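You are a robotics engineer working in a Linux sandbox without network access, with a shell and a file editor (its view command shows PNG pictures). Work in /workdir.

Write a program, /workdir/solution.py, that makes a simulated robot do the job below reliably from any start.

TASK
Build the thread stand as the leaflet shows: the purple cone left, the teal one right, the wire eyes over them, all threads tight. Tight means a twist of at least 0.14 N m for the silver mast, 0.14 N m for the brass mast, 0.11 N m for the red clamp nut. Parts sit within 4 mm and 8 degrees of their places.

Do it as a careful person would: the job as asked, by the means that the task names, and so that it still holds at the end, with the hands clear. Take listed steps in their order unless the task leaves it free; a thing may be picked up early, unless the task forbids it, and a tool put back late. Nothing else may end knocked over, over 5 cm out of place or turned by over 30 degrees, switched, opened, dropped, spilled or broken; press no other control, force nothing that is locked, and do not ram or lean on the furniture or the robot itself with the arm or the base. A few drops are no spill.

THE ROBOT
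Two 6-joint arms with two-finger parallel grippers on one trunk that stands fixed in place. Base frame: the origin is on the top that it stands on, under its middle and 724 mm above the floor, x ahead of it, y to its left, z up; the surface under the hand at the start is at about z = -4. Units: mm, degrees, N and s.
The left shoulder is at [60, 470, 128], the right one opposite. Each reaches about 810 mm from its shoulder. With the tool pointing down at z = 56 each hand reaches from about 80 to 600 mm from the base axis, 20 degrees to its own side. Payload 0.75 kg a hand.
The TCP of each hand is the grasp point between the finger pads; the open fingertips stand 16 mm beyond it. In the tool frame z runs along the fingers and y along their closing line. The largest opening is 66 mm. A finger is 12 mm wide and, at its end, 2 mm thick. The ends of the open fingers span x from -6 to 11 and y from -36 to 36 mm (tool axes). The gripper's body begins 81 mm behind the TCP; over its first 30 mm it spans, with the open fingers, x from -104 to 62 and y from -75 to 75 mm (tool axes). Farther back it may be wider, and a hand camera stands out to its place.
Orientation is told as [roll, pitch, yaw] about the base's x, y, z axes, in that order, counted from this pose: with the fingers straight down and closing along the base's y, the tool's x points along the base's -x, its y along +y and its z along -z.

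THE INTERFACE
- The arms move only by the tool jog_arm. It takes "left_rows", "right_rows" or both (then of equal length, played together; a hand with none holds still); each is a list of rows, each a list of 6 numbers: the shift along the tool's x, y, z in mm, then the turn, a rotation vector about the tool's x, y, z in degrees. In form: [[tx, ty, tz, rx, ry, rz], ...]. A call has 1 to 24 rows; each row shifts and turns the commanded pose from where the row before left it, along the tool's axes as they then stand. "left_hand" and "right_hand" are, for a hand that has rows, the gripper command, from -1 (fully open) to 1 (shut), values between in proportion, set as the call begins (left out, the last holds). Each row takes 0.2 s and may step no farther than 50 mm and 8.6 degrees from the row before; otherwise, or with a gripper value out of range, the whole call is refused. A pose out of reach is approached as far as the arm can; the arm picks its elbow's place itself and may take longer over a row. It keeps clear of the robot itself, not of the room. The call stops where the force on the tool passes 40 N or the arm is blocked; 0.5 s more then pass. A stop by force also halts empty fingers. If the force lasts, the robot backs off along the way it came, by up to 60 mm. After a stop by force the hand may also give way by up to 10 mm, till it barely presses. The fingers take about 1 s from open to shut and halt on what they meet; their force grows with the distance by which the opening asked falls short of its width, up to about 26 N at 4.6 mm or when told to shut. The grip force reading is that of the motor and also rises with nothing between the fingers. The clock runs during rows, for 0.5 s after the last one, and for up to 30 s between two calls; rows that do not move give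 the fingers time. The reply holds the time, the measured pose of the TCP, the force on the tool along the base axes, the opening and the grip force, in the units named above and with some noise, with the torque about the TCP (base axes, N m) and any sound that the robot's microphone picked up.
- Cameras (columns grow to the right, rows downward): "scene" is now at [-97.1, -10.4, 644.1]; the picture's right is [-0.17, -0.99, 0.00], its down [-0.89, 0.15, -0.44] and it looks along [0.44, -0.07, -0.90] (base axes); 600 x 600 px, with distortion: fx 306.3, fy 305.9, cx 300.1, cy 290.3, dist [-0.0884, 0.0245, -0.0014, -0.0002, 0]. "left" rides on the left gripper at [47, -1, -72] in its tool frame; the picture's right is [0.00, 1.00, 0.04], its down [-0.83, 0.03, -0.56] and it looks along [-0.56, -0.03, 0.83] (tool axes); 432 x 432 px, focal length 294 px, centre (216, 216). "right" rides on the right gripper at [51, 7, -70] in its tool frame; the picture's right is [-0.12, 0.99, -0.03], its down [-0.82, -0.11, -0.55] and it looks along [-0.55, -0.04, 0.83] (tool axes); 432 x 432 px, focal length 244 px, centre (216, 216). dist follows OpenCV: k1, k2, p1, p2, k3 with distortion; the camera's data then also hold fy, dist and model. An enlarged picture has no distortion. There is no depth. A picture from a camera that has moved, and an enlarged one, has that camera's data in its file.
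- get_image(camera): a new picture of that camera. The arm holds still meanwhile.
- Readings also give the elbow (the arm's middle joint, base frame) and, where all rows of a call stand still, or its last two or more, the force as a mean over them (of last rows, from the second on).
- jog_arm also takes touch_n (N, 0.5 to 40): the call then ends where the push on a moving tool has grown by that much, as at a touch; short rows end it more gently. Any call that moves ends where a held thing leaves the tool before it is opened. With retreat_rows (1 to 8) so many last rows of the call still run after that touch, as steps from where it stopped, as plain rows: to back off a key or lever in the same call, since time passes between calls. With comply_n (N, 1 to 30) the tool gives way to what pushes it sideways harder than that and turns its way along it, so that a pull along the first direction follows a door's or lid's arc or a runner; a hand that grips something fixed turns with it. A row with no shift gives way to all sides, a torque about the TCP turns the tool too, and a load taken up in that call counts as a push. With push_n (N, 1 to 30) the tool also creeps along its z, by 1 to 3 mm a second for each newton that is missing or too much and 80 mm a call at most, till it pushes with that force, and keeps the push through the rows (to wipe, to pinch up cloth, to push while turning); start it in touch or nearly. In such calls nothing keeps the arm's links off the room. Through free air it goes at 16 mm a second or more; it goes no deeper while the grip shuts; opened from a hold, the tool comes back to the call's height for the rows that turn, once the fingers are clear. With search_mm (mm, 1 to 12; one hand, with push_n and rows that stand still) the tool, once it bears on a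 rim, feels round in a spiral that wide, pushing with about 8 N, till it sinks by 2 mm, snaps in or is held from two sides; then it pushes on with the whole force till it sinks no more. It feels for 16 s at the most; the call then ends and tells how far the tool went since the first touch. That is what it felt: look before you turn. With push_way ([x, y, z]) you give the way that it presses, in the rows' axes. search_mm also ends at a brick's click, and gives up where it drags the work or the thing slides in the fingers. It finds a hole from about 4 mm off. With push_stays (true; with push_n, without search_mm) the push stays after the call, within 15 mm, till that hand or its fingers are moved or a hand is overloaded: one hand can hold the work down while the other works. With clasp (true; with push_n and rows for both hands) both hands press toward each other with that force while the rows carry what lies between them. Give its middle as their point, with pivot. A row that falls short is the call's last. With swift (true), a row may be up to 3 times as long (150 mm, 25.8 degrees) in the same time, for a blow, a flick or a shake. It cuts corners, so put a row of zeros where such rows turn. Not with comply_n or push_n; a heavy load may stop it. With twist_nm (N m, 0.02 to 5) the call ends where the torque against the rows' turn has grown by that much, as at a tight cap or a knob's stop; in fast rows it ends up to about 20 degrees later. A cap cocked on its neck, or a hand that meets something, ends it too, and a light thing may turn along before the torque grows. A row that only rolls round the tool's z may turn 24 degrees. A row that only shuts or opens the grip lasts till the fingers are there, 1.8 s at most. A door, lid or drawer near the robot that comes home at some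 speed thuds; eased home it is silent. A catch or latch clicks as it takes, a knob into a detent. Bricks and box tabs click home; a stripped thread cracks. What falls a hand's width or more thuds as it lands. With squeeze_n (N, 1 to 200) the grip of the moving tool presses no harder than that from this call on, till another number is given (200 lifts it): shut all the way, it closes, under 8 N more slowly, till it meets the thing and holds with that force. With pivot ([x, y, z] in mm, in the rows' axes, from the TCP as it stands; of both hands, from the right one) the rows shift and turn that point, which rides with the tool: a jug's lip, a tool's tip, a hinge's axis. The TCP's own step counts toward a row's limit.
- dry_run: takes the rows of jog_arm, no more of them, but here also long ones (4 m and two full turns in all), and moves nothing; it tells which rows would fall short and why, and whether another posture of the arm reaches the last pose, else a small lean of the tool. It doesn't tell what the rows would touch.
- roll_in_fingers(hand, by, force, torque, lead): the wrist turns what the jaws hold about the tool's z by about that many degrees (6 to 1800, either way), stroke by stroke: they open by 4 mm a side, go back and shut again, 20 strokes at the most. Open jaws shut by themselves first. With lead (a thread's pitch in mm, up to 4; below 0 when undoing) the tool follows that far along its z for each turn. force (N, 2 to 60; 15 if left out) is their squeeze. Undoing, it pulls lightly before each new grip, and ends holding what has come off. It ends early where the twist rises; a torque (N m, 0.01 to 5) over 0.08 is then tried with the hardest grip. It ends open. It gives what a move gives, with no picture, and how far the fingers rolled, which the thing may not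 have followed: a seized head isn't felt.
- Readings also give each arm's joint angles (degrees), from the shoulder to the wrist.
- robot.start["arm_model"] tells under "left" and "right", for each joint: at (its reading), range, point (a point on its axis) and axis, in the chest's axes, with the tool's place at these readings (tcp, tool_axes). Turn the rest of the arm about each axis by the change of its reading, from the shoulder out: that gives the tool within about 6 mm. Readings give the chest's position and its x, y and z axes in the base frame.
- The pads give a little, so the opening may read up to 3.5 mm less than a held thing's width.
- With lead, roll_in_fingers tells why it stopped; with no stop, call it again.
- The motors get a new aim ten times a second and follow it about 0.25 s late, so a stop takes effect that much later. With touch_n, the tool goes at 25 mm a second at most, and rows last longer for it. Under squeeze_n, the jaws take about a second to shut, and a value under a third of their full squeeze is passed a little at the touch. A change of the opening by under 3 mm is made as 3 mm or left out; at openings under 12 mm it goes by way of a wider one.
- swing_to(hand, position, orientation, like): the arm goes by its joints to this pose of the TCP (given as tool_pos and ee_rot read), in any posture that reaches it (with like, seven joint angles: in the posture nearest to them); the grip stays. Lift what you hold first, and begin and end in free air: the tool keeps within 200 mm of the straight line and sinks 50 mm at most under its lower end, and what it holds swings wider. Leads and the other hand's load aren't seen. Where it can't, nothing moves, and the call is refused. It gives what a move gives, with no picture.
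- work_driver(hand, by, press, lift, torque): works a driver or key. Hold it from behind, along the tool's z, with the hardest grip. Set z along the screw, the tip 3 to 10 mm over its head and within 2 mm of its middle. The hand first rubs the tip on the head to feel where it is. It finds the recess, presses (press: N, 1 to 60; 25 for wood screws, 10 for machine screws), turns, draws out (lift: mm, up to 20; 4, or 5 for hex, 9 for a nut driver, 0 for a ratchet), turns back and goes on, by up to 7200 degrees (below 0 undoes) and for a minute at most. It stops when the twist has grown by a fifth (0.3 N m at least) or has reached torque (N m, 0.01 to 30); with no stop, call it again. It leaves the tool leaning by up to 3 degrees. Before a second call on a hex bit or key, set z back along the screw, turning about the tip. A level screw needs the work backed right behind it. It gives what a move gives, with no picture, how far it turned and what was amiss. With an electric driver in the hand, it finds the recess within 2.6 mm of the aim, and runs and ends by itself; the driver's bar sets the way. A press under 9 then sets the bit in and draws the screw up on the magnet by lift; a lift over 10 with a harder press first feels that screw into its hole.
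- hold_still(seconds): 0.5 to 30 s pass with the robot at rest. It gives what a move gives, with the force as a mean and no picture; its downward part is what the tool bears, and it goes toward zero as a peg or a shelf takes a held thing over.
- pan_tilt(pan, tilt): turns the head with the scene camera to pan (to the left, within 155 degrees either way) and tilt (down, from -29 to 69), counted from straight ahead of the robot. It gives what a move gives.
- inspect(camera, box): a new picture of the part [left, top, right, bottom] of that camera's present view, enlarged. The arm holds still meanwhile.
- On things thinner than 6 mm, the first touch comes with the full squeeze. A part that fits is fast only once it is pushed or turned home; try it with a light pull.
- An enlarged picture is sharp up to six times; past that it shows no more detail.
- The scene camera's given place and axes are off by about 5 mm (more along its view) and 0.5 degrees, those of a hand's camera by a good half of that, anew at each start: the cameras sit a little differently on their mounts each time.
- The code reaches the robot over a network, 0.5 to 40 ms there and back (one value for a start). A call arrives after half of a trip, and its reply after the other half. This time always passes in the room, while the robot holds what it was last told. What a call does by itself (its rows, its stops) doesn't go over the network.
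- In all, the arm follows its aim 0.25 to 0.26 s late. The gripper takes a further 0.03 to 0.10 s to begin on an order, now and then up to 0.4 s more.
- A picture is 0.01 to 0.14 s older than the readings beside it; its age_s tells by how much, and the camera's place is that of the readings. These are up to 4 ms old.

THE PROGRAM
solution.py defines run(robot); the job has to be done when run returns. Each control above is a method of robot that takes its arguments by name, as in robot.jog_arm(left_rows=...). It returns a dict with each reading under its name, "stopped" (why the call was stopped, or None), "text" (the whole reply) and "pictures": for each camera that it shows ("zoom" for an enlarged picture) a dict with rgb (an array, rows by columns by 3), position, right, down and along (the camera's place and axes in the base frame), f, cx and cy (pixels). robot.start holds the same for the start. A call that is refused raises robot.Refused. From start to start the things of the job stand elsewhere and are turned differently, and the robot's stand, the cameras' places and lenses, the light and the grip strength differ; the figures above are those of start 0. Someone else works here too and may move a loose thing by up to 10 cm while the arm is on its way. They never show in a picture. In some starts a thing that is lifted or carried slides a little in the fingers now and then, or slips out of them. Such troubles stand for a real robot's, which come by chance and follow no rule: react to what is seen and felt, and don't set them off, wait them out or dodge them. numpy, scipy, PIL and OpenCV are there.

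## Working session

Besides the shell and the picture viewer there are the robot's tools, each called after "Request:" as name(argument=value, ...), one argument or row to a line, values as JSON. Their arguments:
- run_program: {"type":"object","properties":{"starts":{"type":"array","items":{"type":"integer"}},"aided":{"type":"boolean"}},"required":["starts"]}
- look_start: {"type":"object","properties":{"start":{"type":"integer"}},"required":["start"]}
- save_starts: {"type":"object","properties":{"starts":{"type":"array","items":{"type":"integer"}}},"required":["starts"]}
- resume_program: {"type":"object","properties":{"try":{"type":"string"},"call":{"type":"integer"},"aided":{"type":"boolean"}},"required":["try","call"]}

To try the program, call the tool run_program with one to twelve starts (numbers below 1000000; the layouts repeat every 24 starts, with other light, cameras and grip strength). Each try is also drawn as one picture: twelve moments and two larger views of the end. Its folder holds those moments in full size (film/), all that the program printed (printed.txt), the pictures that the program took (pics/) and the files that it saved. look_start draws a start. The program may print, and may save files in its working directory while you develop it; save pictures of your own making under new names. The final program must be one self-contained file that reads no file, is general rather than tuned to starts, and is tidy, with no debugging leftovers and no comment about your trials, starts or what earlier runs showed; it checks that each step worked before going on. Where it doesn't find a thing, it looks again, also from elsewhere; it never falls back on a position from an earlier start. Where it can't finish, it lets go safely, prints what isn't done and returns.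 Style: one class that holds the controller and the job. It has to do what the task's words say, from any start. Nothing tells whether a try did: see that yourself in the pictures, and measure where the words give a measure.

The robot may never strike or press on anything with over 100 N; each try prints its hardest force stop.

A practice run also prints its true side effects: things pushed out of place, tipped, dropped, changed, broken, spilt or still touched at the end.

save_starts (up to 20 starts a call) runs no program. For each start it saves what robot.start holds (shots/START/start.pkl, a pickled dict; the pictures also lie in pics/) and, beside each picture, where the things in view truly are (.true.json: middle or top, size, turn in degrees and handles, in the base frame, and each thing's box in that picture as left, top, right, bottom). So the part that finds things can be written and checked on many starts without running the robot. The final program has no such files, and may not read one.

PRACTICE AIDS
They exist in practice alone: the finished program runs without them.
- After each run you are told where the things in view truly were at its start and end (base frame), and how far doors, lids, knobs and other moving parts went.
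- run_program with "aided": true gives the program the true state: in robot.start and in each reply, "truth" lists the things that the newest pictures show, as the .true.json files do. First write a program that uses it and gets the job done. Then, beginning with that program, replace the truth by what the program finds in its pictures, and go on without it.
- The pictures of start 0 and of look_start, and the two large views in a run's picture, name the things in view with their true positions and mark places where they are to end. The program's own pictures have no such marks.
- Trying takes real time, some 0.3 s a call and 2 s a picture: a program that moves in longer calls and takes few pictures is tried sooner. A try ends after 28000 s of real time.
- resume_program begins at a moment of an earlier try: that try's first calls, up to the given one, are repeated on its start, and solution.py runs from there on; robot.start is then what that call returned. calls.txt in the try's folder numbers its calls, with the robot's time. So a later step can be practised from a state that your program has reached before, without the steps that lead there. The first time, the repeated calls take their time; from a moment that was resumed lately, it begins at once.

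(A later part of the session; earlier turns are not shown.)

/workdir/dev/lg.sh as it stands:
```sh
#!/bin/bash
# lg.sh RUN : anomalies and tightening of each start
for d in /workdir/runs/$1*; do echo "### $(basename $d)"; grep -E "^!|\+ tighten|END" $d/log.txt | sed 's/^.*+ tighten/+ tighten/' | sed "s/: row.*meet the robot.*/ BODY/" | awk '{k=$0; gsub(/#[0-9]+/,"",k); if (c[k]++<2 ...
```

Request:
run_program(
  starts=[49,53,55,59,60,61,62,64],
)

```text
start 49: the program ran to its end; ended at 1425 s after 1201 calls; force stops 0; side effects: none; picture: runs/031_start49/film.png
truly, at the start (base frame, mm): thread guide bar middle [150.0, -27.0, 16.0], turned 94.0 degrees; wooden spindle middle [116.0, 149.0, 72.0], turned 78.0 degrees; cone saucer middle [195.0, 138.0, 17.0], turned 172.0 degrees; purple serger cone middle [308.0, 254.0, 62.0], turned -91.0 degrees; wooden spindle middle [160.0, -205.0, 72.0], turned -82.0 degrees; cone saucer middle [236.0, -297.0, 17.0], turned -116.0 degrees; teal serger cone middle [360.0, -322.0, 62.0], turned 160.0 degrees; silver mast middle [295.0, 151.0, 70.0], turned -99.0 degrees; brass mast middle [320.0, -173.0, 71.0], turned -113.0 degrees; red clamp nut middle [131.0, -181.0, 19.0], turned 93.0 degrees; leaflet middle [519.0, -332.0, 131.0], turned -84.0 degrees; thread stand foot middle [273.0, -11.0, 28.0], turned -83.0 degrees; thread stand parts board middle [226.0, -17.0, 14.0], turned -83.0 degrees
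truly, at the end (base frame, mm): thread guide bar middle [283.0, -9.0, 238.0], turned -84.0 degrees; cone saucer middle [239.0, 45.0, 52.0], turned -180.0 degrees; purple serger cone middle [241.0, 46.0, 102.0], turned -134.0 degrees; cone saucer middle [255.0, -74.0, 52.0], turned -159.0 degrees; teal serger cone middle [254.0, -75.0, 102.0], turned -125.0 degrees; silver mast middle [311.0, -6.0, 86.0], turned -3.0 degrees; brass mast middle [311.0, -6.0, 194.0], turned -1.0 degrees; red clamp nut middle [311.0, -6.0, 253.0], turned -79.0 degrees; leaflet middle [519.0, -332.0, 131.0], turned -84.0 degrees; orange t-shirt middle [330.0, -675.0, 24.0], its own corners (two of the hem, then the upper outer ends) [[348.0, -681.0, -1.0], [308.0, -627.0, -1.0], [281.0, -594.0, 3.0], [404.0, -739.0, -1.0]], the middle of its top edge [315.0, -562.0, -1.0], 24% lying open
truly, parts that move: iron heat dial turns from 0 (shut) to 270 (open) degrees: 0 at the start, 0 to 0 on the way, 0 at the end

start 53: the program ran to its end; ended at 1363 s after 1307 calls; force stops 0; side effects: none; picture: runs/031_start53/film.png
truly, at the start (base frame, mm): thread guide bar middle [145.0, -52.0, 16.0], turned 101.0 degrees; wooden spindle middle [126.0, 108.0, 69.0], turned 64.0 degrees; cone saucer middle [146.0, 226.0, 17.0], turned 65.0 degrees; purple serger cone middle [336.0, -286.0, 60.0], turned -66.0 degrees; wooden spindle middle [135.0, -238.0, 69.0], turned -8.0 degrees; cone saucer middle [169.0, -320.0, 17.0], turned -87.0 degrees; teal serger cone middle [268.0, 178.0, 60.0], turned 68.0 degrees; silver mast middle [294.0, 124.0, 67.0], turned 16.0 degrees; brass mast middle [336.0, -187.0, 68.0], turned 89.0 degrees; red clamp nut middle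 [190.0, -180.0, 19.0], turned 98.0 degrees; thread stand foot middle [269.0, -48.0, 27.0], turned -85.0 degrees; thread stand parts board middle [225.0, -52.0, 14.0], turned -85.0 degrees; leaflet middle [504.0, -405.0, 132.0], turned -85.0 degrees; iron heat dial middle [722.0, -3.0, 233.0], turned to 0.0 degrees (shut 0.0, open 270.0); iron middle [721.0, 11.0, 230.0], turned -85.0 degrees
truly, at the end (base frame, mm): thread guide bar middle [277.0, -49.0, 225.0], turned -86.0 degrees; wooden spindle middle [240.0, 4.0, 84.0], turned 64.0 degrees; cone saucer middle [240.0, 4.0, 50.0], turned 102.0 degrees; purple serger cone middle [239.0, 4.0, 97.0], turned -5.0 degrees; wooden spindle middle [248.0, -107.0, 84.0], turned -1.0 degrees; cone saucer middle [248.0, -107.0, 50.0], turned -151.0 degrees; teal serger cone middle [248.0, -106.0, 97.0], turned 87.0 degrees; silver mast middle [304.0, -47.0, 82.0], turned -18.0 degrees; brass mast middle [304.0, -47.0, 184.0], turned 80.0 degrees; red clamp nut middle [304.0, -47.0, 240.0], turned 144.0 degrees; leaflet middle [504.0, -405.0, 132.0], turned -85.0 degrees; orange t-shirt middle [305.0, -714.0, 25.0], its own corners (two of the hem, then the upper outer ends) [[323.0, -720.0, 0.0], [284.0, -665.0, 0.0], [259.0, -631.0, 4.0], [377.0, -780.0, 0.0]], the middle of its top edge [294.0, -599.0, 0.0], 24% lying open; thread stand foot middle [269.0, -49.0, 27.0], turned -86.0 degrees; thread stand parts board middle [224.0, -52.0, 14.0], turned -85.0 degrees
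truly, parts that move: iron heat dial turns from 0 (shut) to 270 (open) degrees: 0 at the start, 0 to 0 on the way, 0 at the end

start 55: the program ran to its end; ended at 1382 s after 1332 calls; force stops 0; side effects: none; picture: runs/031_start55/film.png
truly, at the start (base frame, mm): thread guide bar middle [128.0, -68.0, 14.0], turned 96.0 degrees; wooden spindle middle [97.0, 109.0, 67.0], turned -113.0 degrees; cone saucer middle [26.0, 165.0, 11.0], turned 123.0 degrees; purple serger cone middle [258.0, 234.0, 58.0], turned -146.0 degrees; wooden spindle middle [143.0, -226.0, 67.0], turned -157.0 degrees; cone saucer middle [186.0, -332.0, 15.0], turned 113.0 degrees; teal serger cone middle [303.0, -294.0, 58.0], turned -21.0 degrees; silver mast middle [284.0, 110.0, 66.0], turned 40.0 degrees; brass mast middle [308.0, -185.0, 67.0], turned 94.0 degrees; red clamp nut middle [176.0, -226.0, 18.0], turned 60.0 degrees; thread stand foot middle [248.0, -41.0, 26.0], turned -82.0 degrees; thread stand parts board middle [204.0, -47.0, 12.0], turned -82.0 degrees; leaflet middle [503.0, -388.0, 130.0], turned -83.0 degrees; orange t-shirt middle [315.0, -704.0, 23.0], its own corners (two of the hem, then the upper outer ends) [[334.0, -709.0, -1.0], [292.0, -656.0, -1.0], [266.0, -623.0, 3.0], [390.0, -767.0, -2.0]], the middle of its top edge [299.0, -590.0, -1.0], 24% lying open; iron heat dial middle [699.0, 24.0, 241.0], turned to 0.0 degrees (shut 0.0, open 270.0); iron middle [696.0, 40.0, 238.0], turned -82.0 degrees
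truly, at the end (base frame, mm): thread guide bar middle [257.0, -39.0, 225.0], turned -83.0 degrees; cone saucer middle [216.0, 12.0, 49.0], turned -118.0 degrees; purple serger cone middle [216.0, 12.0, 96.0], turned -168.0 degrees; cone saucer middle [230.0, -100.0, 49.0], turned 48.0 degrees; teal serger cone middle [229.0, -100.0, 96.0], turned 42.0 degrees; silver mast middle [283.0, -36.0, 81.0], turned 102.0 degrees; brass mast middle [283.0, -36.0, 184.0], turned 170.0 degrees; red clamp nut middle [283.0, -36.0, 239.0], turned -69.0 degrees; leaflet middle [503.0, -388.0, 130.0], turned -83.0 degrees; orange t-shirt middle [315.0, -704.0, 23.0], its own corners (two of the hem, then the upper outer ends) [[334.0, -709.0, -1.0], [292.0, -656.0, -1.0], [266.0, -623.0, 3.0], [390.0, -767.0, -2.0]], the middle of its top edge [299.0, -590.0, -1.0], 24% lying open; thread stand foot middle [248.0, -41.0, 26.0], turned -83.0 degrees; thread stand parts board middle [204.0, -47.0, 12.0], turned -82.0 degrees
truly, parts that move: iron heat dial turns from 0 (shut) to 270 (open) degrees: 0 at the start, 0 to 0 on the way, 0 at the end
Mishap: the saucer does not lie as it seemed to.

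start 59: the program ran to its end; ended at 1324 s after 1239 calls; force stops 0; side effects: none; picture: runs/031_start59/film.png
truly, at the start (base frame, mm): thread guide bar middle [145.0, -42.0, 10.0], turned 93.0 degrees; wooden spindle middle [133.0, 129.0, 64.0], turned -98.0 degrees; cone saucer middle [181.0, 181.0, 11.0], turned -48.0 degrees; purple serger cone middle [344.0, 197.0, 55.0], turned 67.0 degrees; wooden spindle middle [139.0, -211.0, 64.0], turned 125.0 degrees; cone saucer middle [185.0, -405.0, 0.0], turned -9.0 degrees; teal serger cone middle [259.0, -261.0, 55.0], turned 107.0 degrees; silver mast middle [297.0, 135.0, 62.0], turned 104.0 degrees; brass mast middle [286.0, -171.0, 63.0], turned 95.0 degrees; red clamp nut middle [114.0, -161.0, 13.0], turned -74.0 degrees; thread stand foot middle [266.0, -39.0, 21.0], turned -89.0 degrees; leaflet middle [478.0, -415.0, 126.0], turned -90.0 degrees; thread stand parts board middle [221.0, -39.0, 8.0], turned -89.0 degrees; iron heat dial middle [721.0, -25.0, 226.0], turned to 0.0 degrees (shut 0.0, open 270.0); iron middle [720.0, -11.0, 223.0], turned -89.0 degrees; cream pillowcase middle [724.0, -415.0, 156.0], its own corners [[603.0, -234.0, 153.0], [603.0, -241.0, 155.0], [601.0, -240.0, 157.0], [610.0, -236.0, 157.0]], 28% lying open
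truly, at the end (base frame, mm): thread guide bar middle [278.0, -39.0, 222.0], turned -90.0 degrees; cone saucer middle [242.0, 16.0, 45.0], turned -108.0 degrees; purple serger cone middle [241.0, 17.0, 92.0], turned 20.0 degrees; cone saucer middle [244.0, -96.0, 45.0], turned -113.0 degrees; teal serger cone middle [244.0, -97.0, 92.0], turned 143.0 degrees; silver mast middle [305.0, -39.0, 77.0], turned -150.0 degrees; brass mast middle [305.0, -39.0, 181.0], turned -120.0 degrees; red clamp nut middle [305.0, -39.0, 237.0], turned -136.0 degrees; leaflet middle [478.0, -415.0, 126.0], turned -90.0 degrees; orange t-shirt middle [255.0, -705.0, 19.0], its own corners (two of the hem, then the upper outer ends) [[273.0, -712.0, -6.0], [238.0, -655.0, -6.0], [215.0, -619.0, -2.0], [322.0, -776.0, -6.0]], the middle of its top edge [252.0, -590.0, -6.0], 24% lying open; thread stand foot middle [270.0, -40.0, 21.0], turned -89.0 degrees; thread stand parts board middle [221.0, -39.0, 8.0], turned -89.0 degrees
truly, parts that move: iron heat dial turns from 0 (shut) to 270 (open) degrees: 0 at the start, 0 to 0 on the way, 0 at the end

start 60: the program ran to its end; ended at 1976 s after 1964 calls; force stops 0; side effects: none; picture: runs/031_start60/film.png
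truly, at the start (base frame, mm): thread guide bar middle [131.0, -90.0, 11.0], turned 107.0 degrees; wooden spindle middle [91.0, 132.0, 67.0], turned 71.0 degrees; cone saucer middle [125.0, 257.0, 12.0], turned -48.0 degrees; purple serger cone middle [264.0, 281.0, 58.0], turned -17.0 degrees; wooden spindle middle [154.0, -217.0, 67.0], turned 38.0 degrees; cone saucer middle [208.0, -352.0, 12.0], turned 137.0 degrees; teal serger cone middle [283.0, -226.0, 58.0], turned 94.0 degrees; silver mast middle [279.0, 120.0, 66.0], turned 46.0 degrees; brass mast middle [342.0, -171.0, 66.0], turned -146.0 degrees; red clamp nut middle [209.0, -172.0, 15.0], turned 159.0 degrees; thread stand foot middle [255.0, -19.0, 23.0], turned -80.0 degrees; thread stand parts board middle [209.0, -27.0, 10.0], turned -80.0 degrees; leaflet middle [530.0, -347.0, 126.0], turned -80.0 degrees; orange t-shirt middle [350.0, -678.0, 20.0], its own corners (two of the hem, then the upper outer ends) [[369.0, -683.0, -5.0], [325.0, -631.0, -5.0], [297.0, -600.0, -1.0], [428.0, -738.0, -5.0]], the middle of its top edge [329.0, -566.0, -5.0], 24% lying open; cream pillowcase middle [766.0, -317.0, 157.0], its own corners [[618.0, -158.0, 154.0], [619.0, -165.0, 156.0], [617.0, -164.0, 157.0], [625.0, -158.0, 158.0]], 28% lying open; iron heat dial middle [701.0, 68.0, 228.0], turned to 0.0 degrees (shut 0.0, open 270.0)
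truly, at the end (base frame, mm): thread guide bar middle [265.0, -14.0, 232.0], turned -76.0 degrees; wooden spindle middle [218.0, 36.0, 83.0], turned 78.0 degrees; cone saucer middle [218.0, 36.0, 48.0], turned -24.0 degrees; purple serger cone middle [219.0, 36.0, 97.0], turned -55.0 degrees; cone saucer middle [242.0, -79.0, 48.0], turned 75.0 degrees; teal serger cone middle [242.0, -79.0, 97.0], turned 148.0 degrees; silver mast middle [292.0, -8.0, 81.0], turned 27.0 degrees; brass mast middle [292.0, -8.0, 189.0], turned -159.0 degrees; red clamp nut middle [292.0, -8.0, 247.0], turned 137.0 degrees; leaflet middle [530.0, -347.0, 126.0], turned -80.0 degrees; orange t-shirt middle [350.0, -678.0, 20.0], its own corners (two of the hem, then the upper outer ends) [[369.0, -683.0, -5.0], [325.0, -631.0, -5.0], [297.0, -600.0, -1.0], [428.0, -738.0, -5.0]], the middle of its top edge [329.0, -566.0, -5.0], 24% lying open; thread stand foot middle [256.0, -16.0, 23.0], turned -78.0 degrees
truly, parts that move: iron heat dial turns from 0 (shut) to 270 (open) degrees: 0 at the start, 0 to 0 on the way, 0 at the end
Mishap: the guide bar does not stay over the cones.

start 61: the program ran to its end; ended at 1426 s after 1344 calls; force stops 0; side effects: none; picture: runs/031_start61/film.png
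truly, at the start (base frame, mm): thread guide bar middle [202.0, 161.0, 18.0], turned 94.0 degrees; wooden spindle middle [100.0, 130.0, 74.0], turned 144.0 degrees; cone saucer middle [52.0, 270.0, 19.0], turned -174.0 degrees; purple serger cone middle [320.0, -300.0, 64.0], turned 116.0 degrees; wooden spindle middle [143.0, -224.0, 74.0], turned -55.0 degrees; cone saucer middle [245.0, -348.0, 19.0], turned -162.0 degrees; teal serger cone middle [295.0, 215.0, 64.0], turned -136.0 degrees; silver mast middle [288.0, 113.0, 72.0], turned -156.0 degrees; brass mast middle [304.0, -156.0, 73.0], turned -147.0 degrees; red clamp nut middle [122.0, -98.0, 21.0], turned 125.0 degrees; thread stand foot middle [256.0, -30.0, 30.0], turned -83.0 degrees; thread stand parts board middle [210.0, -36.0, 16.0], turned -83.0 degrees; iron heat dial middle [705.0, 30.0, 233.0], turned to 0.0 degrees (shut 0.0, open 270.0); iron middle [703.0, 44.0, 230.0], turned -83.0 degrees; leaflet middle [507.0, -364.0, 132.0], turned -82.0 degrees
truly, at the end (base frame, mm): thread guide bar middle [265.0, -29.0, 239.0], turned -84.0 degrees; cone saucer middle [223.0, 25.0, 54.0], turned -175.0 degrees; purple serger cone middle [224.0, 24.0, 104.0], turned 118.0 degrees; cone saucer middle [237.0, -94.0, 54.0], turned -152.0 degrees; teal serger cone middle [238.0, -93.0, 104.0], turned -119.0 degrees; silver mast middle [293.0, -26.0, 88.0], turned -140.0 degrees; brass mast middle [293.0, -26.0, 196.0], turned -124.0 degrees; red clamp nut middle [293.0, -26.0, 255.0], turned -49.0 degrees; leaflet middle [507.0, -364.0, 132.0], turned -82.0 degrees; orange t-shirt middle [312.0, -695.0, 26.0], its own corners (two of the hem, then the upper outer ends) [[330.0, -700.0, 1.0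], [289.0, -647.0, 1.0], [263.0, -613.0, 5.0], [386.0, -759.0, 1.0]], the middle of its top edge [297.0, -581.0, 1.0], 24% lying open; thread stand foot middle [256.0, -31.0, 30.0], turned -83.0 degrees; thread stand parts board middle [210.0, -36.0, 16.0], turned -83.0 degrees
truly, parts that move: iron heat dial turns from 0 (shut) to 270 (open) degrees: 0 at the start, 0 to 0 on the way, 0 at the end

start 62: the program ran to its end; ended at 1344 s after 1236 calls; force stops 0; side effects: none; picture: runs/031_start62/film.png
truly, at the start (base frame, mm): thread guide bar middle [151.0, -106.0, 13.0], turned 105.0 degrees; wooden spindle middle [114.0, 75.0, 68.0], turned -101.0 degrees; cone saucer middle [59.0, 185.0, 14.0], turned -22.0 degrees; purple serger cone middle [341.0, -287.0, 58.0], turned -105.0 degrees; wooden spindle middle [190.0, -266.0, 68.0], turned -101.0 degrees; cone saucer middle [265.0, -299.0, 14.0], turned -10.0 degrees; teal serger cone middle [228.0, 166.0, 58.0], turned -71.0 degrees; silver mast middle [315.0, 81.0, 66.0], turned -113.0 degrees; brass mast middle [356.0, -209.0, 67.0], turned -103.0 degrees; red clamp nut middle [149.0, -278.0, 16.0], turned 30.0 degrees; thread stand foot middle [282.0, -67.0, 24.0], turned -77.0 degrees; thread stand parts board middle [237.0, -77.0, 11.0], turned -77.0 degrees; leaflet middle [556.0, -374.0, 128.0], turned -77.0 degrees; iron heat dial middle [724.0, 38.0, 228.0], turned to 0.0 degrees (shut 0.0, open 270.0); iron middle [721.0, 52.0, 225.0], turned -77.0 degrees
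truly, at the end (base frame, mm): thread guide bar middle [290.0, -64.0, 231.0], turned -77.0 degrees; wooden spindle middle [244.0, -15.0, 83.0], turned -91.0 degrees; cone saucer middle [244.0, -15.0, 49.0], turned -76.0 degrees; purple serger cone middle [244.0, -15.0, 97.0], turned -31.0 degrees; wooden spindle middle [270.0, -130.0, 83.0], turned -67.0 degrees; cone saucer middle [270.0, -130.0, 49.0], turned -37.0 degrees; teal serger cone middle [271.0, -130.0, 97.0], turned -87.0 degrees; silver mast middle [318.0, -58.0, 82.0], turned 25.0 degrees; brass mast middle [318.0, -58.0, 188.0], turned 88.0 degrees; red clamp nut middle [318.0, -58.0, 246.0], turned 158.0 degrees; leaflet middle [556.0, -374.0, 128.0], turned -77.0 degrees; thread stand parts board middle [237.0, -77.0, 11.0], turned -77.0 degrees; thread stand foot middle [283.0, -66.0, 24.0], turned -77.0 degrees; orange t-shirt middle [404.0, -722.0, 21.0], its own corners (two of the hem, then the upper outer ends) [[423.0, -726.0, -4.0], [377.0, -676.0, -3.0], [348.0, -645.0, 1.0], [484.0, -778.0, -4.0]], the middle of its top edge [378.0, -610.0, -3.0], 24% lying open
truly, parts that move: iron heat dial turns from 0 (shut) to 270 (open) degrees: 0 at the start, 0 to 0 on the way, 0 at the end

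start 64: the program ran to its end; ended at 1521 s after 1414 calls; force stops 0; side effects: none; picture: runs/031_start64/film.png
truly, at the start (base frame, mm): thread guide bar middle [142.0, -56.0, 13.0], turned 96.0 degrees; wooden spindle middle [101.0, 112.0, 65.0], turned 19.0 degrees; cone saucer middle [19.0, 194.0, 9.0], turned 175.0 degrees; purple serger cone middle [187.0, 296.0, 45.0], turned 122.0 degrees; wooden spindle middle [182.0, -211.0, 65.0], turned -42.0 degrees; cone saucer middle [192.0, -380.0, 3.0], turned 29.0 degrees; teal serger cone middle [339.0, -278.0, 57.0], turned 112.0 degrees; silver mast middle [280.0, 110.0, 64.0], turned 150.0 degrees; brass mast middle [316.0, -188.0, 65.0], turned -4.0 degrees; red clamp nut middle [99.0, 75.0, 16.0], turned 143.0 degrees; leaflet middle [520.0, -347.0, 129.0], turned -80.0 degrees; thread stand foot middle [256.0, -29.0, 24.0], turned -80.0 degrees; thread stand parts board middle [213.0, -37.0, 11.0], turned -80.0 degrees
truly, at the end (base frame, mm): thread guide bar middle [267.0, -28.0, 221.0], turned -82.0 degrees; wooden spindle middle [225.0, 21.0, 80.0], turned 18.0 degrees; cone saucer middle [225.0, 21.0, 47.0], turned -93.0 degrees; purple serger cone middle [226.0, 20.0, 94.0], turned 100.0 degrees; wooden spindle middle [243.0, -89.0, 80.0], turned -22.0 degrees; cone saucer middle [243.0, -88.0, 47.0], turned -169.0 degrees; teal serger cone middle [244.0, -89.0, 94.0], turned 175.0 degrees; silver mast middle [293.0, -25.0, 79.0], turned -59.0 degrees; brass mast middle [293.0, -25.0, 180.0], turned -168.0 degrees; red clamp nut middle [293.0, -25.0, 235.0], turned 178.0 degrees; leaflet middle [520.0, -347.0, 129.0], turned -80.0 degrees; orange t-shirt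 middle [354.0, -689.0, 22.0], its own corners (two of the hem, then the upper outer ends) [[372.0, -693.0, -2.0], [329.0, -642.0, -2.0], [301.0, -610.0, 2.0], [432.0, -748.0, -3.0]], the middle of its top edge [332.0, -576.0, -2.0], 24% lying open; thread stand foot middle [259.0, -30.0, 24.0], turned -81.0 degrees; thread stand parts board middle [212.0, -38.0, 11.0], turned -80.0 degrees
truly, parts that move: iron heat dial turns from 0 (shut) to 270 (open) degrees: 0 at the start, 0 to 0 on the way, 0 at the end
```

```bash
cd /workdir && dev/lg.sh 031 150 14
```

```text
### 031_start49
+ tighten silver mast True n 30 w [23.5 23.  22.4 23.  23.8] T [18  9 32 39 30] median 4
+ tighten brass mast True n 24 w [22.4 22.4 22.4 22.4 22.7] T [14 17 15 33 50] median 7
!  #588 track saucer 67->78% [-0.  -0.  -0.3 -0.5  1.2 -0.4]
+ tighten clamp nut True n 36 w [24.1 24.1 24.4 24.6 25.2] T [11 22 26 29 23] median 7
== END [] t=1422
### 031_start53
+ tighten silver mast True n 25 w [20.8 20.8 20.8 21.7 21.7] T [10  8 13 24 44] median 1
+ tighten brass mast True n 31 w [21.1 21.1 21.1 21.4 22.3] T [13 12 17 35 31] median 2
+ tighten clamp nut True n 23 w [22.9 22.9 22.9 23.2 23.6] T [12 17 29 26 26] median 9
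== END [] t=1361
### 031_start55
+ tighten silver mast True n 34 w [22.4 21.7 21.1 21.7 22.3] T [ 2 -6 12 34 27] median 3
+ tighten brass mast True n 33 w [21.1 21.1 21.1 22.  22.5] T [10 16 36 41 29] median 3
!  #541 find saucer scene True 78% [-152.  236.    8.] lean 21 was [-152.  237.    5.]
!  #706 track saucer 54->83% [  0.3   0.1  -0.9   4.3 -11.   -2.9]
!  #706 reconsider saucer 83->91% lean 16
!! #706 the saucer does not lie as it seemed to ['mount', 'grasp', 'reach_in']
+ tighten clamp nut True n 11 w [23.9 23.9 23.9 24.4 24.5] T [ 6 13 23 26 21] median 8
== END [] t=1379
### 031_start59
+ tighten silver mast True n 30 w [22.7 22.7 22.1 21.3 21.3] T [ 28  18   4 -13  43] median 0
+ tighten brass mast True n 28 w [21.3 21.3 21.3 21.3 21.8] T [12 16 20 21 47] median 2
+ tighten clamp nut True n 29 w [24.6 24.1 23.2 23.2 24.1] T [14  9  7 27 28] median 6
== END [] t=1321
### 031_start60
+ tighten silver mast True n 21 w [22.1 22.1 22.1 22.1 22.3] T [ 2  3 19 25 44] median 1
+ tighten brass mast True n 40 w [22.3 22.3 22.3 22.9 23.6] T [10 17 26 39 29] median 5
+ tighten clamp nut True n 16 w [23.9 24.5 23.9 24.1 24.7] T [13 -9 21 28 25] median 7
!  #1315 reconsider guide bar 22->84% lean 0
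!  #1315 skew 8.0 84%
!  #1371 reconsider guide bar 8->87% lean 0
!  #1371 skew 157.1 87%
!  #1406 reconsider guide bar 6->84% lean 0
!  #1406 skew 140.0 84%
!  #1433 reconsider guide bar 6->88% lean 1
!  #1433 skew 123.2 88%
!  #1457 reconsider guide bar 11->89% lean 0
!  #1457 skew 106.4 89%
!  #1482 reconsider guide bar 20->89% lean 0
### 031_start61
+ tighten silver mast True n 31 w [22.2 22.2 22.4 23.  23.5] T [15 19 29 26 22] median 3
+ tighten brass mast True n 42 w [22.6 22.6 22.6 23.4 24. ] T [10 18 19 32 25] median 4
!  #916 track spindle 50->91% [-0.2  1.3  0.   2.9  0.1  2.3]
+ tighten clamp nut True n 39 w [25.3 24.3 24.2 24.3 24.8] T [-5  9 25 27 27] median 8
== END [] t=1423
### 031_start62
+ tighten silver mast True n 32 w [23.1 22.1 21.8 22.8 23.4] T [  7 -10  25  30  30] median 6
+ tighten brass mast True n 35 w [21.8 21.8 21.8 22.4 23.4] T [10 13 17 39 25] median 3
!  #571 track spindle 69->74% [ 2.7  6.9 -6.9 10.4 -3.7 -1.4]
!  #577 track spindle 53->88% [-0.3 -0.7  6.6 -6.   2.7  0.7]
!  #1076 jog_arm: stopped in row 1 (right hand): the held thing left the tool; the commanded pose is now the measured one
+ tighten clamp nut True n 63 w [23.8 23.8 23.8 23.8 24.4] T [11  5 20 27 28] median 7
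== END [] t=1340
### 031_start64
+ tighten silver mast True n 31 w [20.6 20.6 20.6 21.3 22. ] T [16 19 20 29 17] median 2
+ tighten brass mast True n 51 w [22.4 21.7 21.  21.3 22.4] T [ 9 -3 11 21 25] median 3
!  #719 track spindle 63->74% [-0.5  4.7  0.2 11.8  0.9 -0.6]
!  #725 track spindle 49->84% [ 0.1 -0.5 -0.2 -9.1 -0.7 -3.8]
+ tighten clamp nut True n 13 w [22.8 22.8 22.8 23.1 23.4] T [ 5 21 29 23 27] median 8
== END [] t=1518
```

```bash
cd /workdir && awk '/== clamp nut/{f=1} f' runs/031_start60/log.txt | grep -v " look \|reconsider" | cut -c1-420 | head -90
```

```text
== clamp nut #879 t=912 cpu=120
+ plan clamp nut right tilt 12 cost 8.7
    clamp nut at [-111.1 -140.8 -189.8] tilt [0.1 0.8] in hand [ 1.8 -0.2 19.5] [-12.    0.2] F [-0.1 -0.3 -2.4]
    clamp nut at [-0.9  0.7 29.3] tilt [-0.4 -1. ] in hand [ 1.4 -0.2 19.8] [-11.4   0.1] F [-4.4 -8.6 -5.5]
    clamp nut at [ 0.   0.3 14.3] tilt [0. 0.] in hand [ 1.3 -0.2 19.8] [-11.3   0.2] F [-1.5 -1.5 -0.7]
    clamp nut at [ 0.9 -0.6 10.6] tilt [-0.6 -0.5] in hand [ 1.4 -0.2 19.9] [-11.5   0.3] F [3.3 8.7 6.3]
+ #937 STAND brass mast at [ 0.1 -0.  -0.4] tilt [-0.1  0. ] foot [46.4  3.1  1.7] 88%
    clamp nut at [ 0.4  0.6 13.9] tilt [-0.2  0.1] in hand [ 1.3 -0.2 19.9] [-11.4   0.3] F [-2.5 -4.1 -3.3]
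    clamp nut at [ 1.8 -0.4 11.4] tilt [-0.9 -1. ] in hand [ 1.4 -0.3 19.8] [-11.4   0.3] F [2.4 7.1 6.7]
+ #961 STAND brass mast at [ 0.1 -0.  -0.4] tilt [-0.1  0. ] foot [46.4  2.9  1.7] 88%
  settle [5.4 4.1 3.  3.  1.3 0.8 0.6 0.6 0.6 1.3 2. ]
    clamp nut at [ 1.1 -1.  12.7] tilt [-0.2  0.4] in hand [ 1.4 -0.3 19.8] [-11.5   0.3] F [-0.8 -1.  -2. ]
  settle [2.  1.5 1.6 1.8 1.8 2.5 2.3 2.4 1.8 2.4 1.2]
    clamp nut at [ 1.3 -0.8 14.6] tilt [-0.3  0.1] in hand [ 1.4 -0.3 19.8] [-11.5   0.3] F [5.2 9.3 5.1]
  settle [1.3 3.5 3.6 3.2 4.1 3.7 1.7 1.7 1.7 0.9 1.6]
    clamp nut at [-0.6 -0.6 15.7] tilt [0.1 0. ] in hand [ 1.4 -0.2 19.8] [-11.5   0.3] F [3.  6.3 2. ]
  settle [1.6 1.7 5.4 2.9 3.3 2.8 2.9 2.9 1.6 3.2 5.4]
    clamp nut at [-0.6 -1.8 19.3] tilt [-0.2 -0. ] in hand [ 1.4 -0.2 19.8] [-11.5   0.3] F [-4.7 -7.7 -4.6]
    clamp nut at [-0.5 -2.2 12. ] tilt [-0.9 -1.2] in hand [ 1.3 -0.2 19.7] [-11.1   0.3] F [4.1 8.  5.2]
+ #1024 STAND brass mast at [ 0.1 -0.  -0.4] tilt [-0.2 -0. ] foot [46.4  2.8  1.7] 87%
  settle [5.3 8.8 4.7 2.4 2.  1.7 1.6 1.6 1.1 1.  1.9]
    clamp nut at [ 1.2  0.6 12.8] tilt [0.  0.3] in hand [ 1.4 -0.2 19.7] [-11.2   0.3] F [2.6 7.  4.2]
  settle [1.7 2.1 2.2 2.1 2.  2.  2.1 1.4 2.1 1.2 1.2]
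    clamp nut at [ 1.3 -0.1 14. ] tilt [-0.   0.4] in hand [ 1.4 -0.2 19.6] [-11.3   0.2] F [ 0.3  1.5 -0.1]
    clamp nut at [ 0.7  0.5 15. ] tilt [ 0.1 -0. ] in hand [ 1.4 -0.2 19.6] [-11.3   0.2] F [2.9 5.2 3. ]
    clamp nut at [ 0.  -0.1  6.2] tilt [-0.6 -0.3] in hand [ 1.3 -0.1 19.8] [-11.1   0.2] F [4.8 7.5 3.2]

+ #1074 STAND clamp nut at [ 0.  -0.   6.3] tilt [-0.4 -0.2] foot [46.3  2.7  1.7] 79%
== screw #1074 t=1058 cpu=136
+ #1077 skew -0.1 85%
+ run_down 5.92
+ arc clamp nut right tilt 20 deg 142.5
 w25.9 T0 F7, w25.9 T4 F15, w25.7 T7 F9, w24.5 T11 F11, w24.1 T12 F11, w24.1 T10 F12, w24.1 T11 F10, w24.3 T5 F11, w24.1 T7 F9, w24.1 T8 F11, w24.3 T8 F13,  settle [3.8 3.3 6.1 5.6 3.1 2.9 2.9 2.9 3.1 5.2 3.7]
 w24.3 T9 F8, w24.1 T7 F13, w24.3 T11 F9, w24.1 T7 F7,
+ #1250 STAND clamp nut at [ 0.  -0.1  0.8] tilt [-0.5 -0.3] foot [46.5  2.7  1.6] 77%
+ #1253 skew -0.2 84%
== tighten #1253 t=1360 cpu=140
+ arc clamp nut right tilt 20 deg 142.5
 w23.9 T2 F13, w23.9 T6 F12, w23.9 T7 F12, w23.9 T3 F11, w23.9 T4 F11, w23.9 T10 F9, w23.9 T3 F11, w23.9 T0 F9, w23.9 T4 F2, w23.9 T10 F1, w23.9 T7 F4, w23.9 T12 F5, w24.5 T-9 F6, w23.9 T20 F7, w24.1 T27 F7, w24.7 T24 F10,
+ #1312 STAND clamp nut at [ 0.2 -0.   0.6] tilt [-0.6  0.1] foot [46.5  2.6  1.6] 78%
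+ tighten clamp nut True n 16 w [23.9 24.5 23.9 24.1 24.7] T [13 -9 21 28 25] median 7
!  #1315 skew 8.0 84%
+ arc clamp nut right tilt 20 deg 142.5
 w24.7 T-19 F16, w24.7 T-24 F15, w24.7 T-5 F15, w23.9 T-6 F15, w23.9 T-8 F13, w23.9 T-11 F12, w23.9 T-6 F13, w23.9 T-9 F8, w23.9 T-8 F8, w23.9 T-8 F3, w23.9 T-4 F3, w23.9 T-4 F2, w23.9 T-6 F3, w23.9 T-9 F5, w23.8 T-7 F4, w23.8 T-17 F6, w23.8 T-7 F7, w23.8 T-6 F8, w23.8 T-13 F6,
+ #1368 STAND clamp nut at [ 0.2 -0.   1. ] tilt [-0.7 -0.1] foot [46.4  2.4  1.6] 79%
!  #1371 skew 157.1 87%
+ plan guide bar right tilt 12 cost 2.5
+ #1403 FOOT [46.5  2.5  1.6]
!  #1406 skew 140.0 84%
+ plan guide bar right tilt 12 cost 2.6
+ #1430 FOOT [46.5  2.7  1.6]
!  #1433 skew 123.2 88%
+ plan guide bar right tilt 12 cost 3.0
+ #1454 FOOT [46.5  2.7  1.6]
!  #1457 skew 106.4 89%
+ plan guide bar right tilt 12 cost 3.8
+ #1479 FOOT [46.5  2.7  1.6]
!  #1482 skew 89.0 89%
+ plan guide bar right tilt 24 cost 6.3
+ #1509 FOOT [46.6  2.8  1.6]
!  #1512 skew 72.1 83%
+ refused
+ refused
+ refused
+ refused
+ refused
+ refused
+ refused
+ refused
+ plan guide bar right tilt 48 cost 18.7
+ #1548 FOOT [46.6  3.   1.6]
!  #1551 skew 53.9 86%
+ refused
+ refused
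+ refused
+ refused
+ refused
+ refused
+ plan guide bar right tilt 60 cost 24.4
+ #1580 FOOT [46.5  2.9  1.6]
!  #1583 skew 36.5 85%
+ plan guide bar left tilt 12 cost 2.8
+ #1608 FOOT [46.7  3.1  1.6]
!  #1611 skew 20.5 86%
+ plan guide bar left tilt 12 cost 2.7
  settle [2.6 2.5 2.4 2.3 2.3 2.1 2.1 2.1 2.1 2.2 2.2]
+ #1640 FOOT [46.7  3.2  1.6]
!  #1643 skew 6.4 85%
+ plan guide bar left tilt 12 cost 2.7
  settle [3.5 3.3 3.2 3.2 3.2 3.1 3.1 2.9 2.8 3.  2.8]
```

```bash
cd /workdir && awk '/#1643 skew/{f=1} f' runs/031_start60/log.txt | grep -v " look \|reconsider" | cut -c1-620 | head -50; grep -B3 "+ tighten" runs/031_start60/log.txt | grep " w2" | head -2 | cut -c1-700; grep "STAND.*mast" runs/031_start60/log.txt | head -8
```

```text
!  #1643 skew 6.4 85%
+ plan guide bar left tilt 12 cost 2.7
  settle [3.5 3.3 3.2 3.2 3.2 3.1 3.1 2.9 2.8 3.  2.8]
+ #1680 FOOT [46.7  3.3  1.6]
!  #1683 skew 4.8 85%
+ plan guide bar left tilt 12 cost 2.8
  settle [3.2 3.2 1.8 1.2 2.1 2.  2.  2.4 1.6 1.7 1.7]
  settle [3.  2.9 2.8 2.9 2.9 2.5 2.5 2.4 2.2 2.2 2.1]
+ #1730 FOOT [46.7  3.3  1.5]
!  #1733 skew 4.2 85%
+ plan guide bar left tilt 12 cost 2.8
  settle [3.7 3.9 1.4 1.6 1.6 1.5 1.8 2.5 2.3 2.3 2.3]
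  settle [2.8 2.6 2.4 2.3 2.3 2.3 2.2 2.2 2.2 2.1 2.1]
+ #1780 FOOT [46.7  3.3  1.5]
!  #1783 skew 3.7 86%
+ plan guide bar left tilt 12 cost 2.8
  settle [2.3 2.3 2.2 2.3 2.3 2.3 2.2 2.2 2.2 2.  2. ]
+ #1819 FOOT [46.7  3.2  1.5]
!! #1819 the guide bar does not stay over the cones ['screw', 'square_bar']
== clamp nut #1821 t=1851 cpu=208
== screw #1826 t=1856 cpu=208
!  #1829 skew 3.4 84%
+ plan guide bar left tilt 12 cost 2.8
  settle [2.4 2.4 2.4 2.1 2.  2.  2.  1.9 1.9 1.9 1.8]
+ #1867 FOOT [46.7  3.   1.5]
!  #1870 skew 2.8 85%
+ plan guide bar left tilt 12 cost 2.8
+ #1903 FOOT [46.7  3.2  1.5]
!  #1906 skew 2.3 86%
== tighten #1906 t=1919 cpu=215
+ arc clamp nut right tilt 20 deg 142.5
 w25.4 T10 F11, w24.1 T5 F2, w24.1 T23 F8, w24.5 T20 F8, w24.7 T24 F7,
+ #1944 STAND clamp nut at [ 0.2 -0.1  0.6] tilt [-0.8  0. ] foot [46.6  3.   1.5] 77%
+ tighten clamp nut True n 5 w [25.4 24.1 24.1 24.5 24.7] T [11  5 23 21 25] median 20
!  #1947 skew 2.2 85%
+ #1955 STAND purple cone at [ 0.5 -0.6  0.4] tilt [ 0.2 -0.1] foot [46.7  3.1  1.5] 91%
+ #1961 STAND teal cone at [ 0.2 -0.2 -0. ] tilt [-0.  -0.1] foot [46.7  3.   1.5] 92%
!  #1964 skew 2.2 84%
== END [] t=1973
+ #110 STAND silver mast at [-0.  -0.2  3.7] tilt [-0.2  0.1] foot [45.8  0.2  0.3] 77%
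+ #155 STAND silver mast at [ 0.2 -0.1  0.6] tilt [-0.4  0. ] foot [46.4  3.2  1.8] 77%
+ #209 STAND silver mast at [ 0.2  0.1 -0.1] tilt [-0.4  0. ] foot [46.4  3.   1.7] 74%
+ #263 STAND brass mast at [ 0.2 -0.   3.2] tilt [-0.1  0. ] foot [46.5  2.8  1.8] 87%
+ #317 STAND brass mast at [ 0.2 -0.   0.8] tilt [-0.1  0. ] foot [46.5  2.7  1.8] 88%
+ #398 STAND brass mast at [ 0.2 -0.  -0.3] tilt [-0.1  0.1] foot [46.6  2.6  1.6] 83%
+ #937 STAND brass mast at [ 0.1 -0.  -0.4] tilt [-0.1  0. ] foot [46.4  3.1  1.7] 88%
+ #961 STAND brass mast at [ 0.1 -0.  -0.4] tilt [-0.1  0. ] foot [46.4  2.9  1.7] 88%
```

```bash
cd /workdir && for d in runs/028* runs/031*; do echo $(basename $d) $(grep -o "skew [-0-9.]*" $d/log.txt | cut -d' ' -f2 | head -8) "| arc" $(grep -o "arc clamp nut.*" $d/log.txt | cut -d' ' -f4,6,8 | tail -1) "| inserts" $(awk '/== clamp nut/{f=1} f' $d/log.txt | grep -c "STAND brass") $(awk '/== guide bar/{f=1} /== clamp nut/{f=0} f' $d/log.txt | grep -c "STAND brass") "| settles" $(grep -c "settle" $d/log.txt); done; grep -n -A12 "#1076" runs/031_start62/log.txt | cut -c1-400 | head -16; grep -n -B3 "#1076" runs/031_start62/log.txt | cut -c1-400
```

```text
028_start48 0.1 0.0 -0.3 -0.3 | arc right 10 165.0 | inserts 0 0 | settles 10
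028_start50 -0.1 -0.1 -0.4 -0.5 | arc right 10 202.5 | inserts 0 0 | settles 10
028_start56 -0.0 -0.3 -0.3 -0.5 | arc left 10 172.5 | inserts 0 0 | settles 6
028_start57 -0.5 -0.5 -0.9 -1.0 | arc right 20 142.5 | inserts 0 0 | settles 8
028_start58 0.7 0.7 0.1 0.0 | arc right 10 225.0 | inserts 2 0 | settles 16
028_start67 -0.1 3.3 1.0 0.2 0.2 | arc right 20 142.5 | inserts 0 1 | settles 10
031_start49 -0.1 0.1 -0.3 -0.5 | arc right 30 150.0 | inserts 0 0 | settles 8
031_start53 0.2 0.0 -0.4 -0.5 | arc right 10 217.5 | inserts 1 1 | settles 13
031_start55 0.1 0.1 -0.2 -0.2 | arc right 10 217.5 | inserts 1 1 | settles 18
031_start59 -0.3 -0.2 -0.7 -0.7 | arc right 10 202.5 | inserts 1 0 | settles 9
031_start60 -0.1 -0.2 8.0 157.1 140.0 123.2 106.4 89.0 | arc right 20 142.5 | inserts 3 0 | settles 24
031_start61 0.1 -0.1 -0.8 -1.0 | arc right 10 157.5 | inserts 0 0 | settles 12
031_start62 0.2 0.2 0.1 0.1 | arc right 10 225.0 | inserts 0 0 | settles 8
031_start64 0.3 0.2 0.2 -0.9 -1.0 | arc right 10 180.0 | inserts 1 0 | settles 20
237:!  #1076 jog_arm: stopped in row 1 (right hand): the held thing left the tool; the commanded pose is now the measured one
238- w0.0 T2 F5,
239-  #1085 look boa 88%/454 foo 73%/552 sil 83%/254 bra 87%/293 sau 78%/204 sau 75%/316 con 89%/534 con 90%/364 bar 72%/349 nut 80%/138 d1 | arms 0.4 0.6
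240-  #1088 look bra 91%/248 bar 84%/1016 nut 78%/527 | arms 0.1 0.1
241-+ #1088 STAND clamp nut at [0.1 0.2 1.5] tilt [-0.4 -0.4] foot [46.2 -0.2 -0. ] 78%
242-  #1091 look boa 88%/202 sil 83%/98 bra 86%/311 con 91%/203 con 88%/231 bar 83%/873 nut 72%/293 | arms 0.1 0.2
243-+ #1091 skew 0.2 83%
244-== tighten #1091 t=1200 cpu=130
245-  #1096 look boa 72%/147 bra 90%/311 con 95%/65 bar 92%/797 nut 79%/500 | arms 0.0 0.2
246-  settle [7.9 4.1 2.8 1.9 1.7 2.2 1.8 1.6 2.9 3.  2. ]
247-+ arc clamp nut right tilt 10 deg 225.0
248- w24.1 T4 F7, w24.1 T6 F9, w24.1 T9 F8, w23.8 T2 F8, w23.8 T12 F7, w23.8 T3 F7, w23.8 T9 F6, w23.8 T1 F7, w23.8 T7 F6, w23.8 T9 F6, w23.8 T4 F7, w23.8 T3 F4, w23.8 T2 F6, w23.8 T9 F10, w23.8 T3 F8, w23.8 T8 F9, w23.8 T7 F8, w23.8 T9 F8, w23.8 T7 F7, w23.8 T7 F9, w23.8 T9 F9, w23.8 T7 F8, w23.8 T6 F8, w23.8 T10 F9,  settle [2.2 2.4 2.4 2.4 2.4 1.6 2.4 3.3 1.4 3.2 2.9]
249- w23.8 T3 F11, w23.8 T11 F10, w23.8 T12 F9, w23.8 T9 F10, w23.8 T6 F9, w23.8 T2 F8, w23.8 T5 F9, w23.8 T5 F11, w23.8 T9 F9, w23.8 T5 F8, w23.8 T2 F9, w23.8 T10 F5, w23.8 T7 F9, w23.8 T7 F7, w23.8 T11 F6, w23.8 T6 F6, w23.8 T7 F7, w23.8 T9 F5, w23.8 T11 F5, w23.8 T9 F6, w23.8 T10 F3, w23.8 T8 F7, w23.8 T11 F3, w23.8 T8 F7, w23.8 T10 F2, w23.8 T7 F10, w23.8 T7 F10, w23.8 T3 F11, w23.8 T10 F10, w
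234-+ arc clamp nut right tilt 10 deg 225.0
235- w25.7 T6 F8, w25.7 T8 F7, w25.7 T5 F6, w25.7 T6 F8,  settle [3.  2.9 2.9 2.  2.1 2.1 4.5 6.9]
236- w25.7 T6 F7, w25.7 T6 F4, w23.8 T5 F10, w24.1 T6 F9, w24.1 T6 F7,  settle [4.3 5.4 4.8 8.5]
237:!  #1076 jog_arm: stopped in row 1 (right hand): the held thing left the tool; the commanded pose is now the measured one
```

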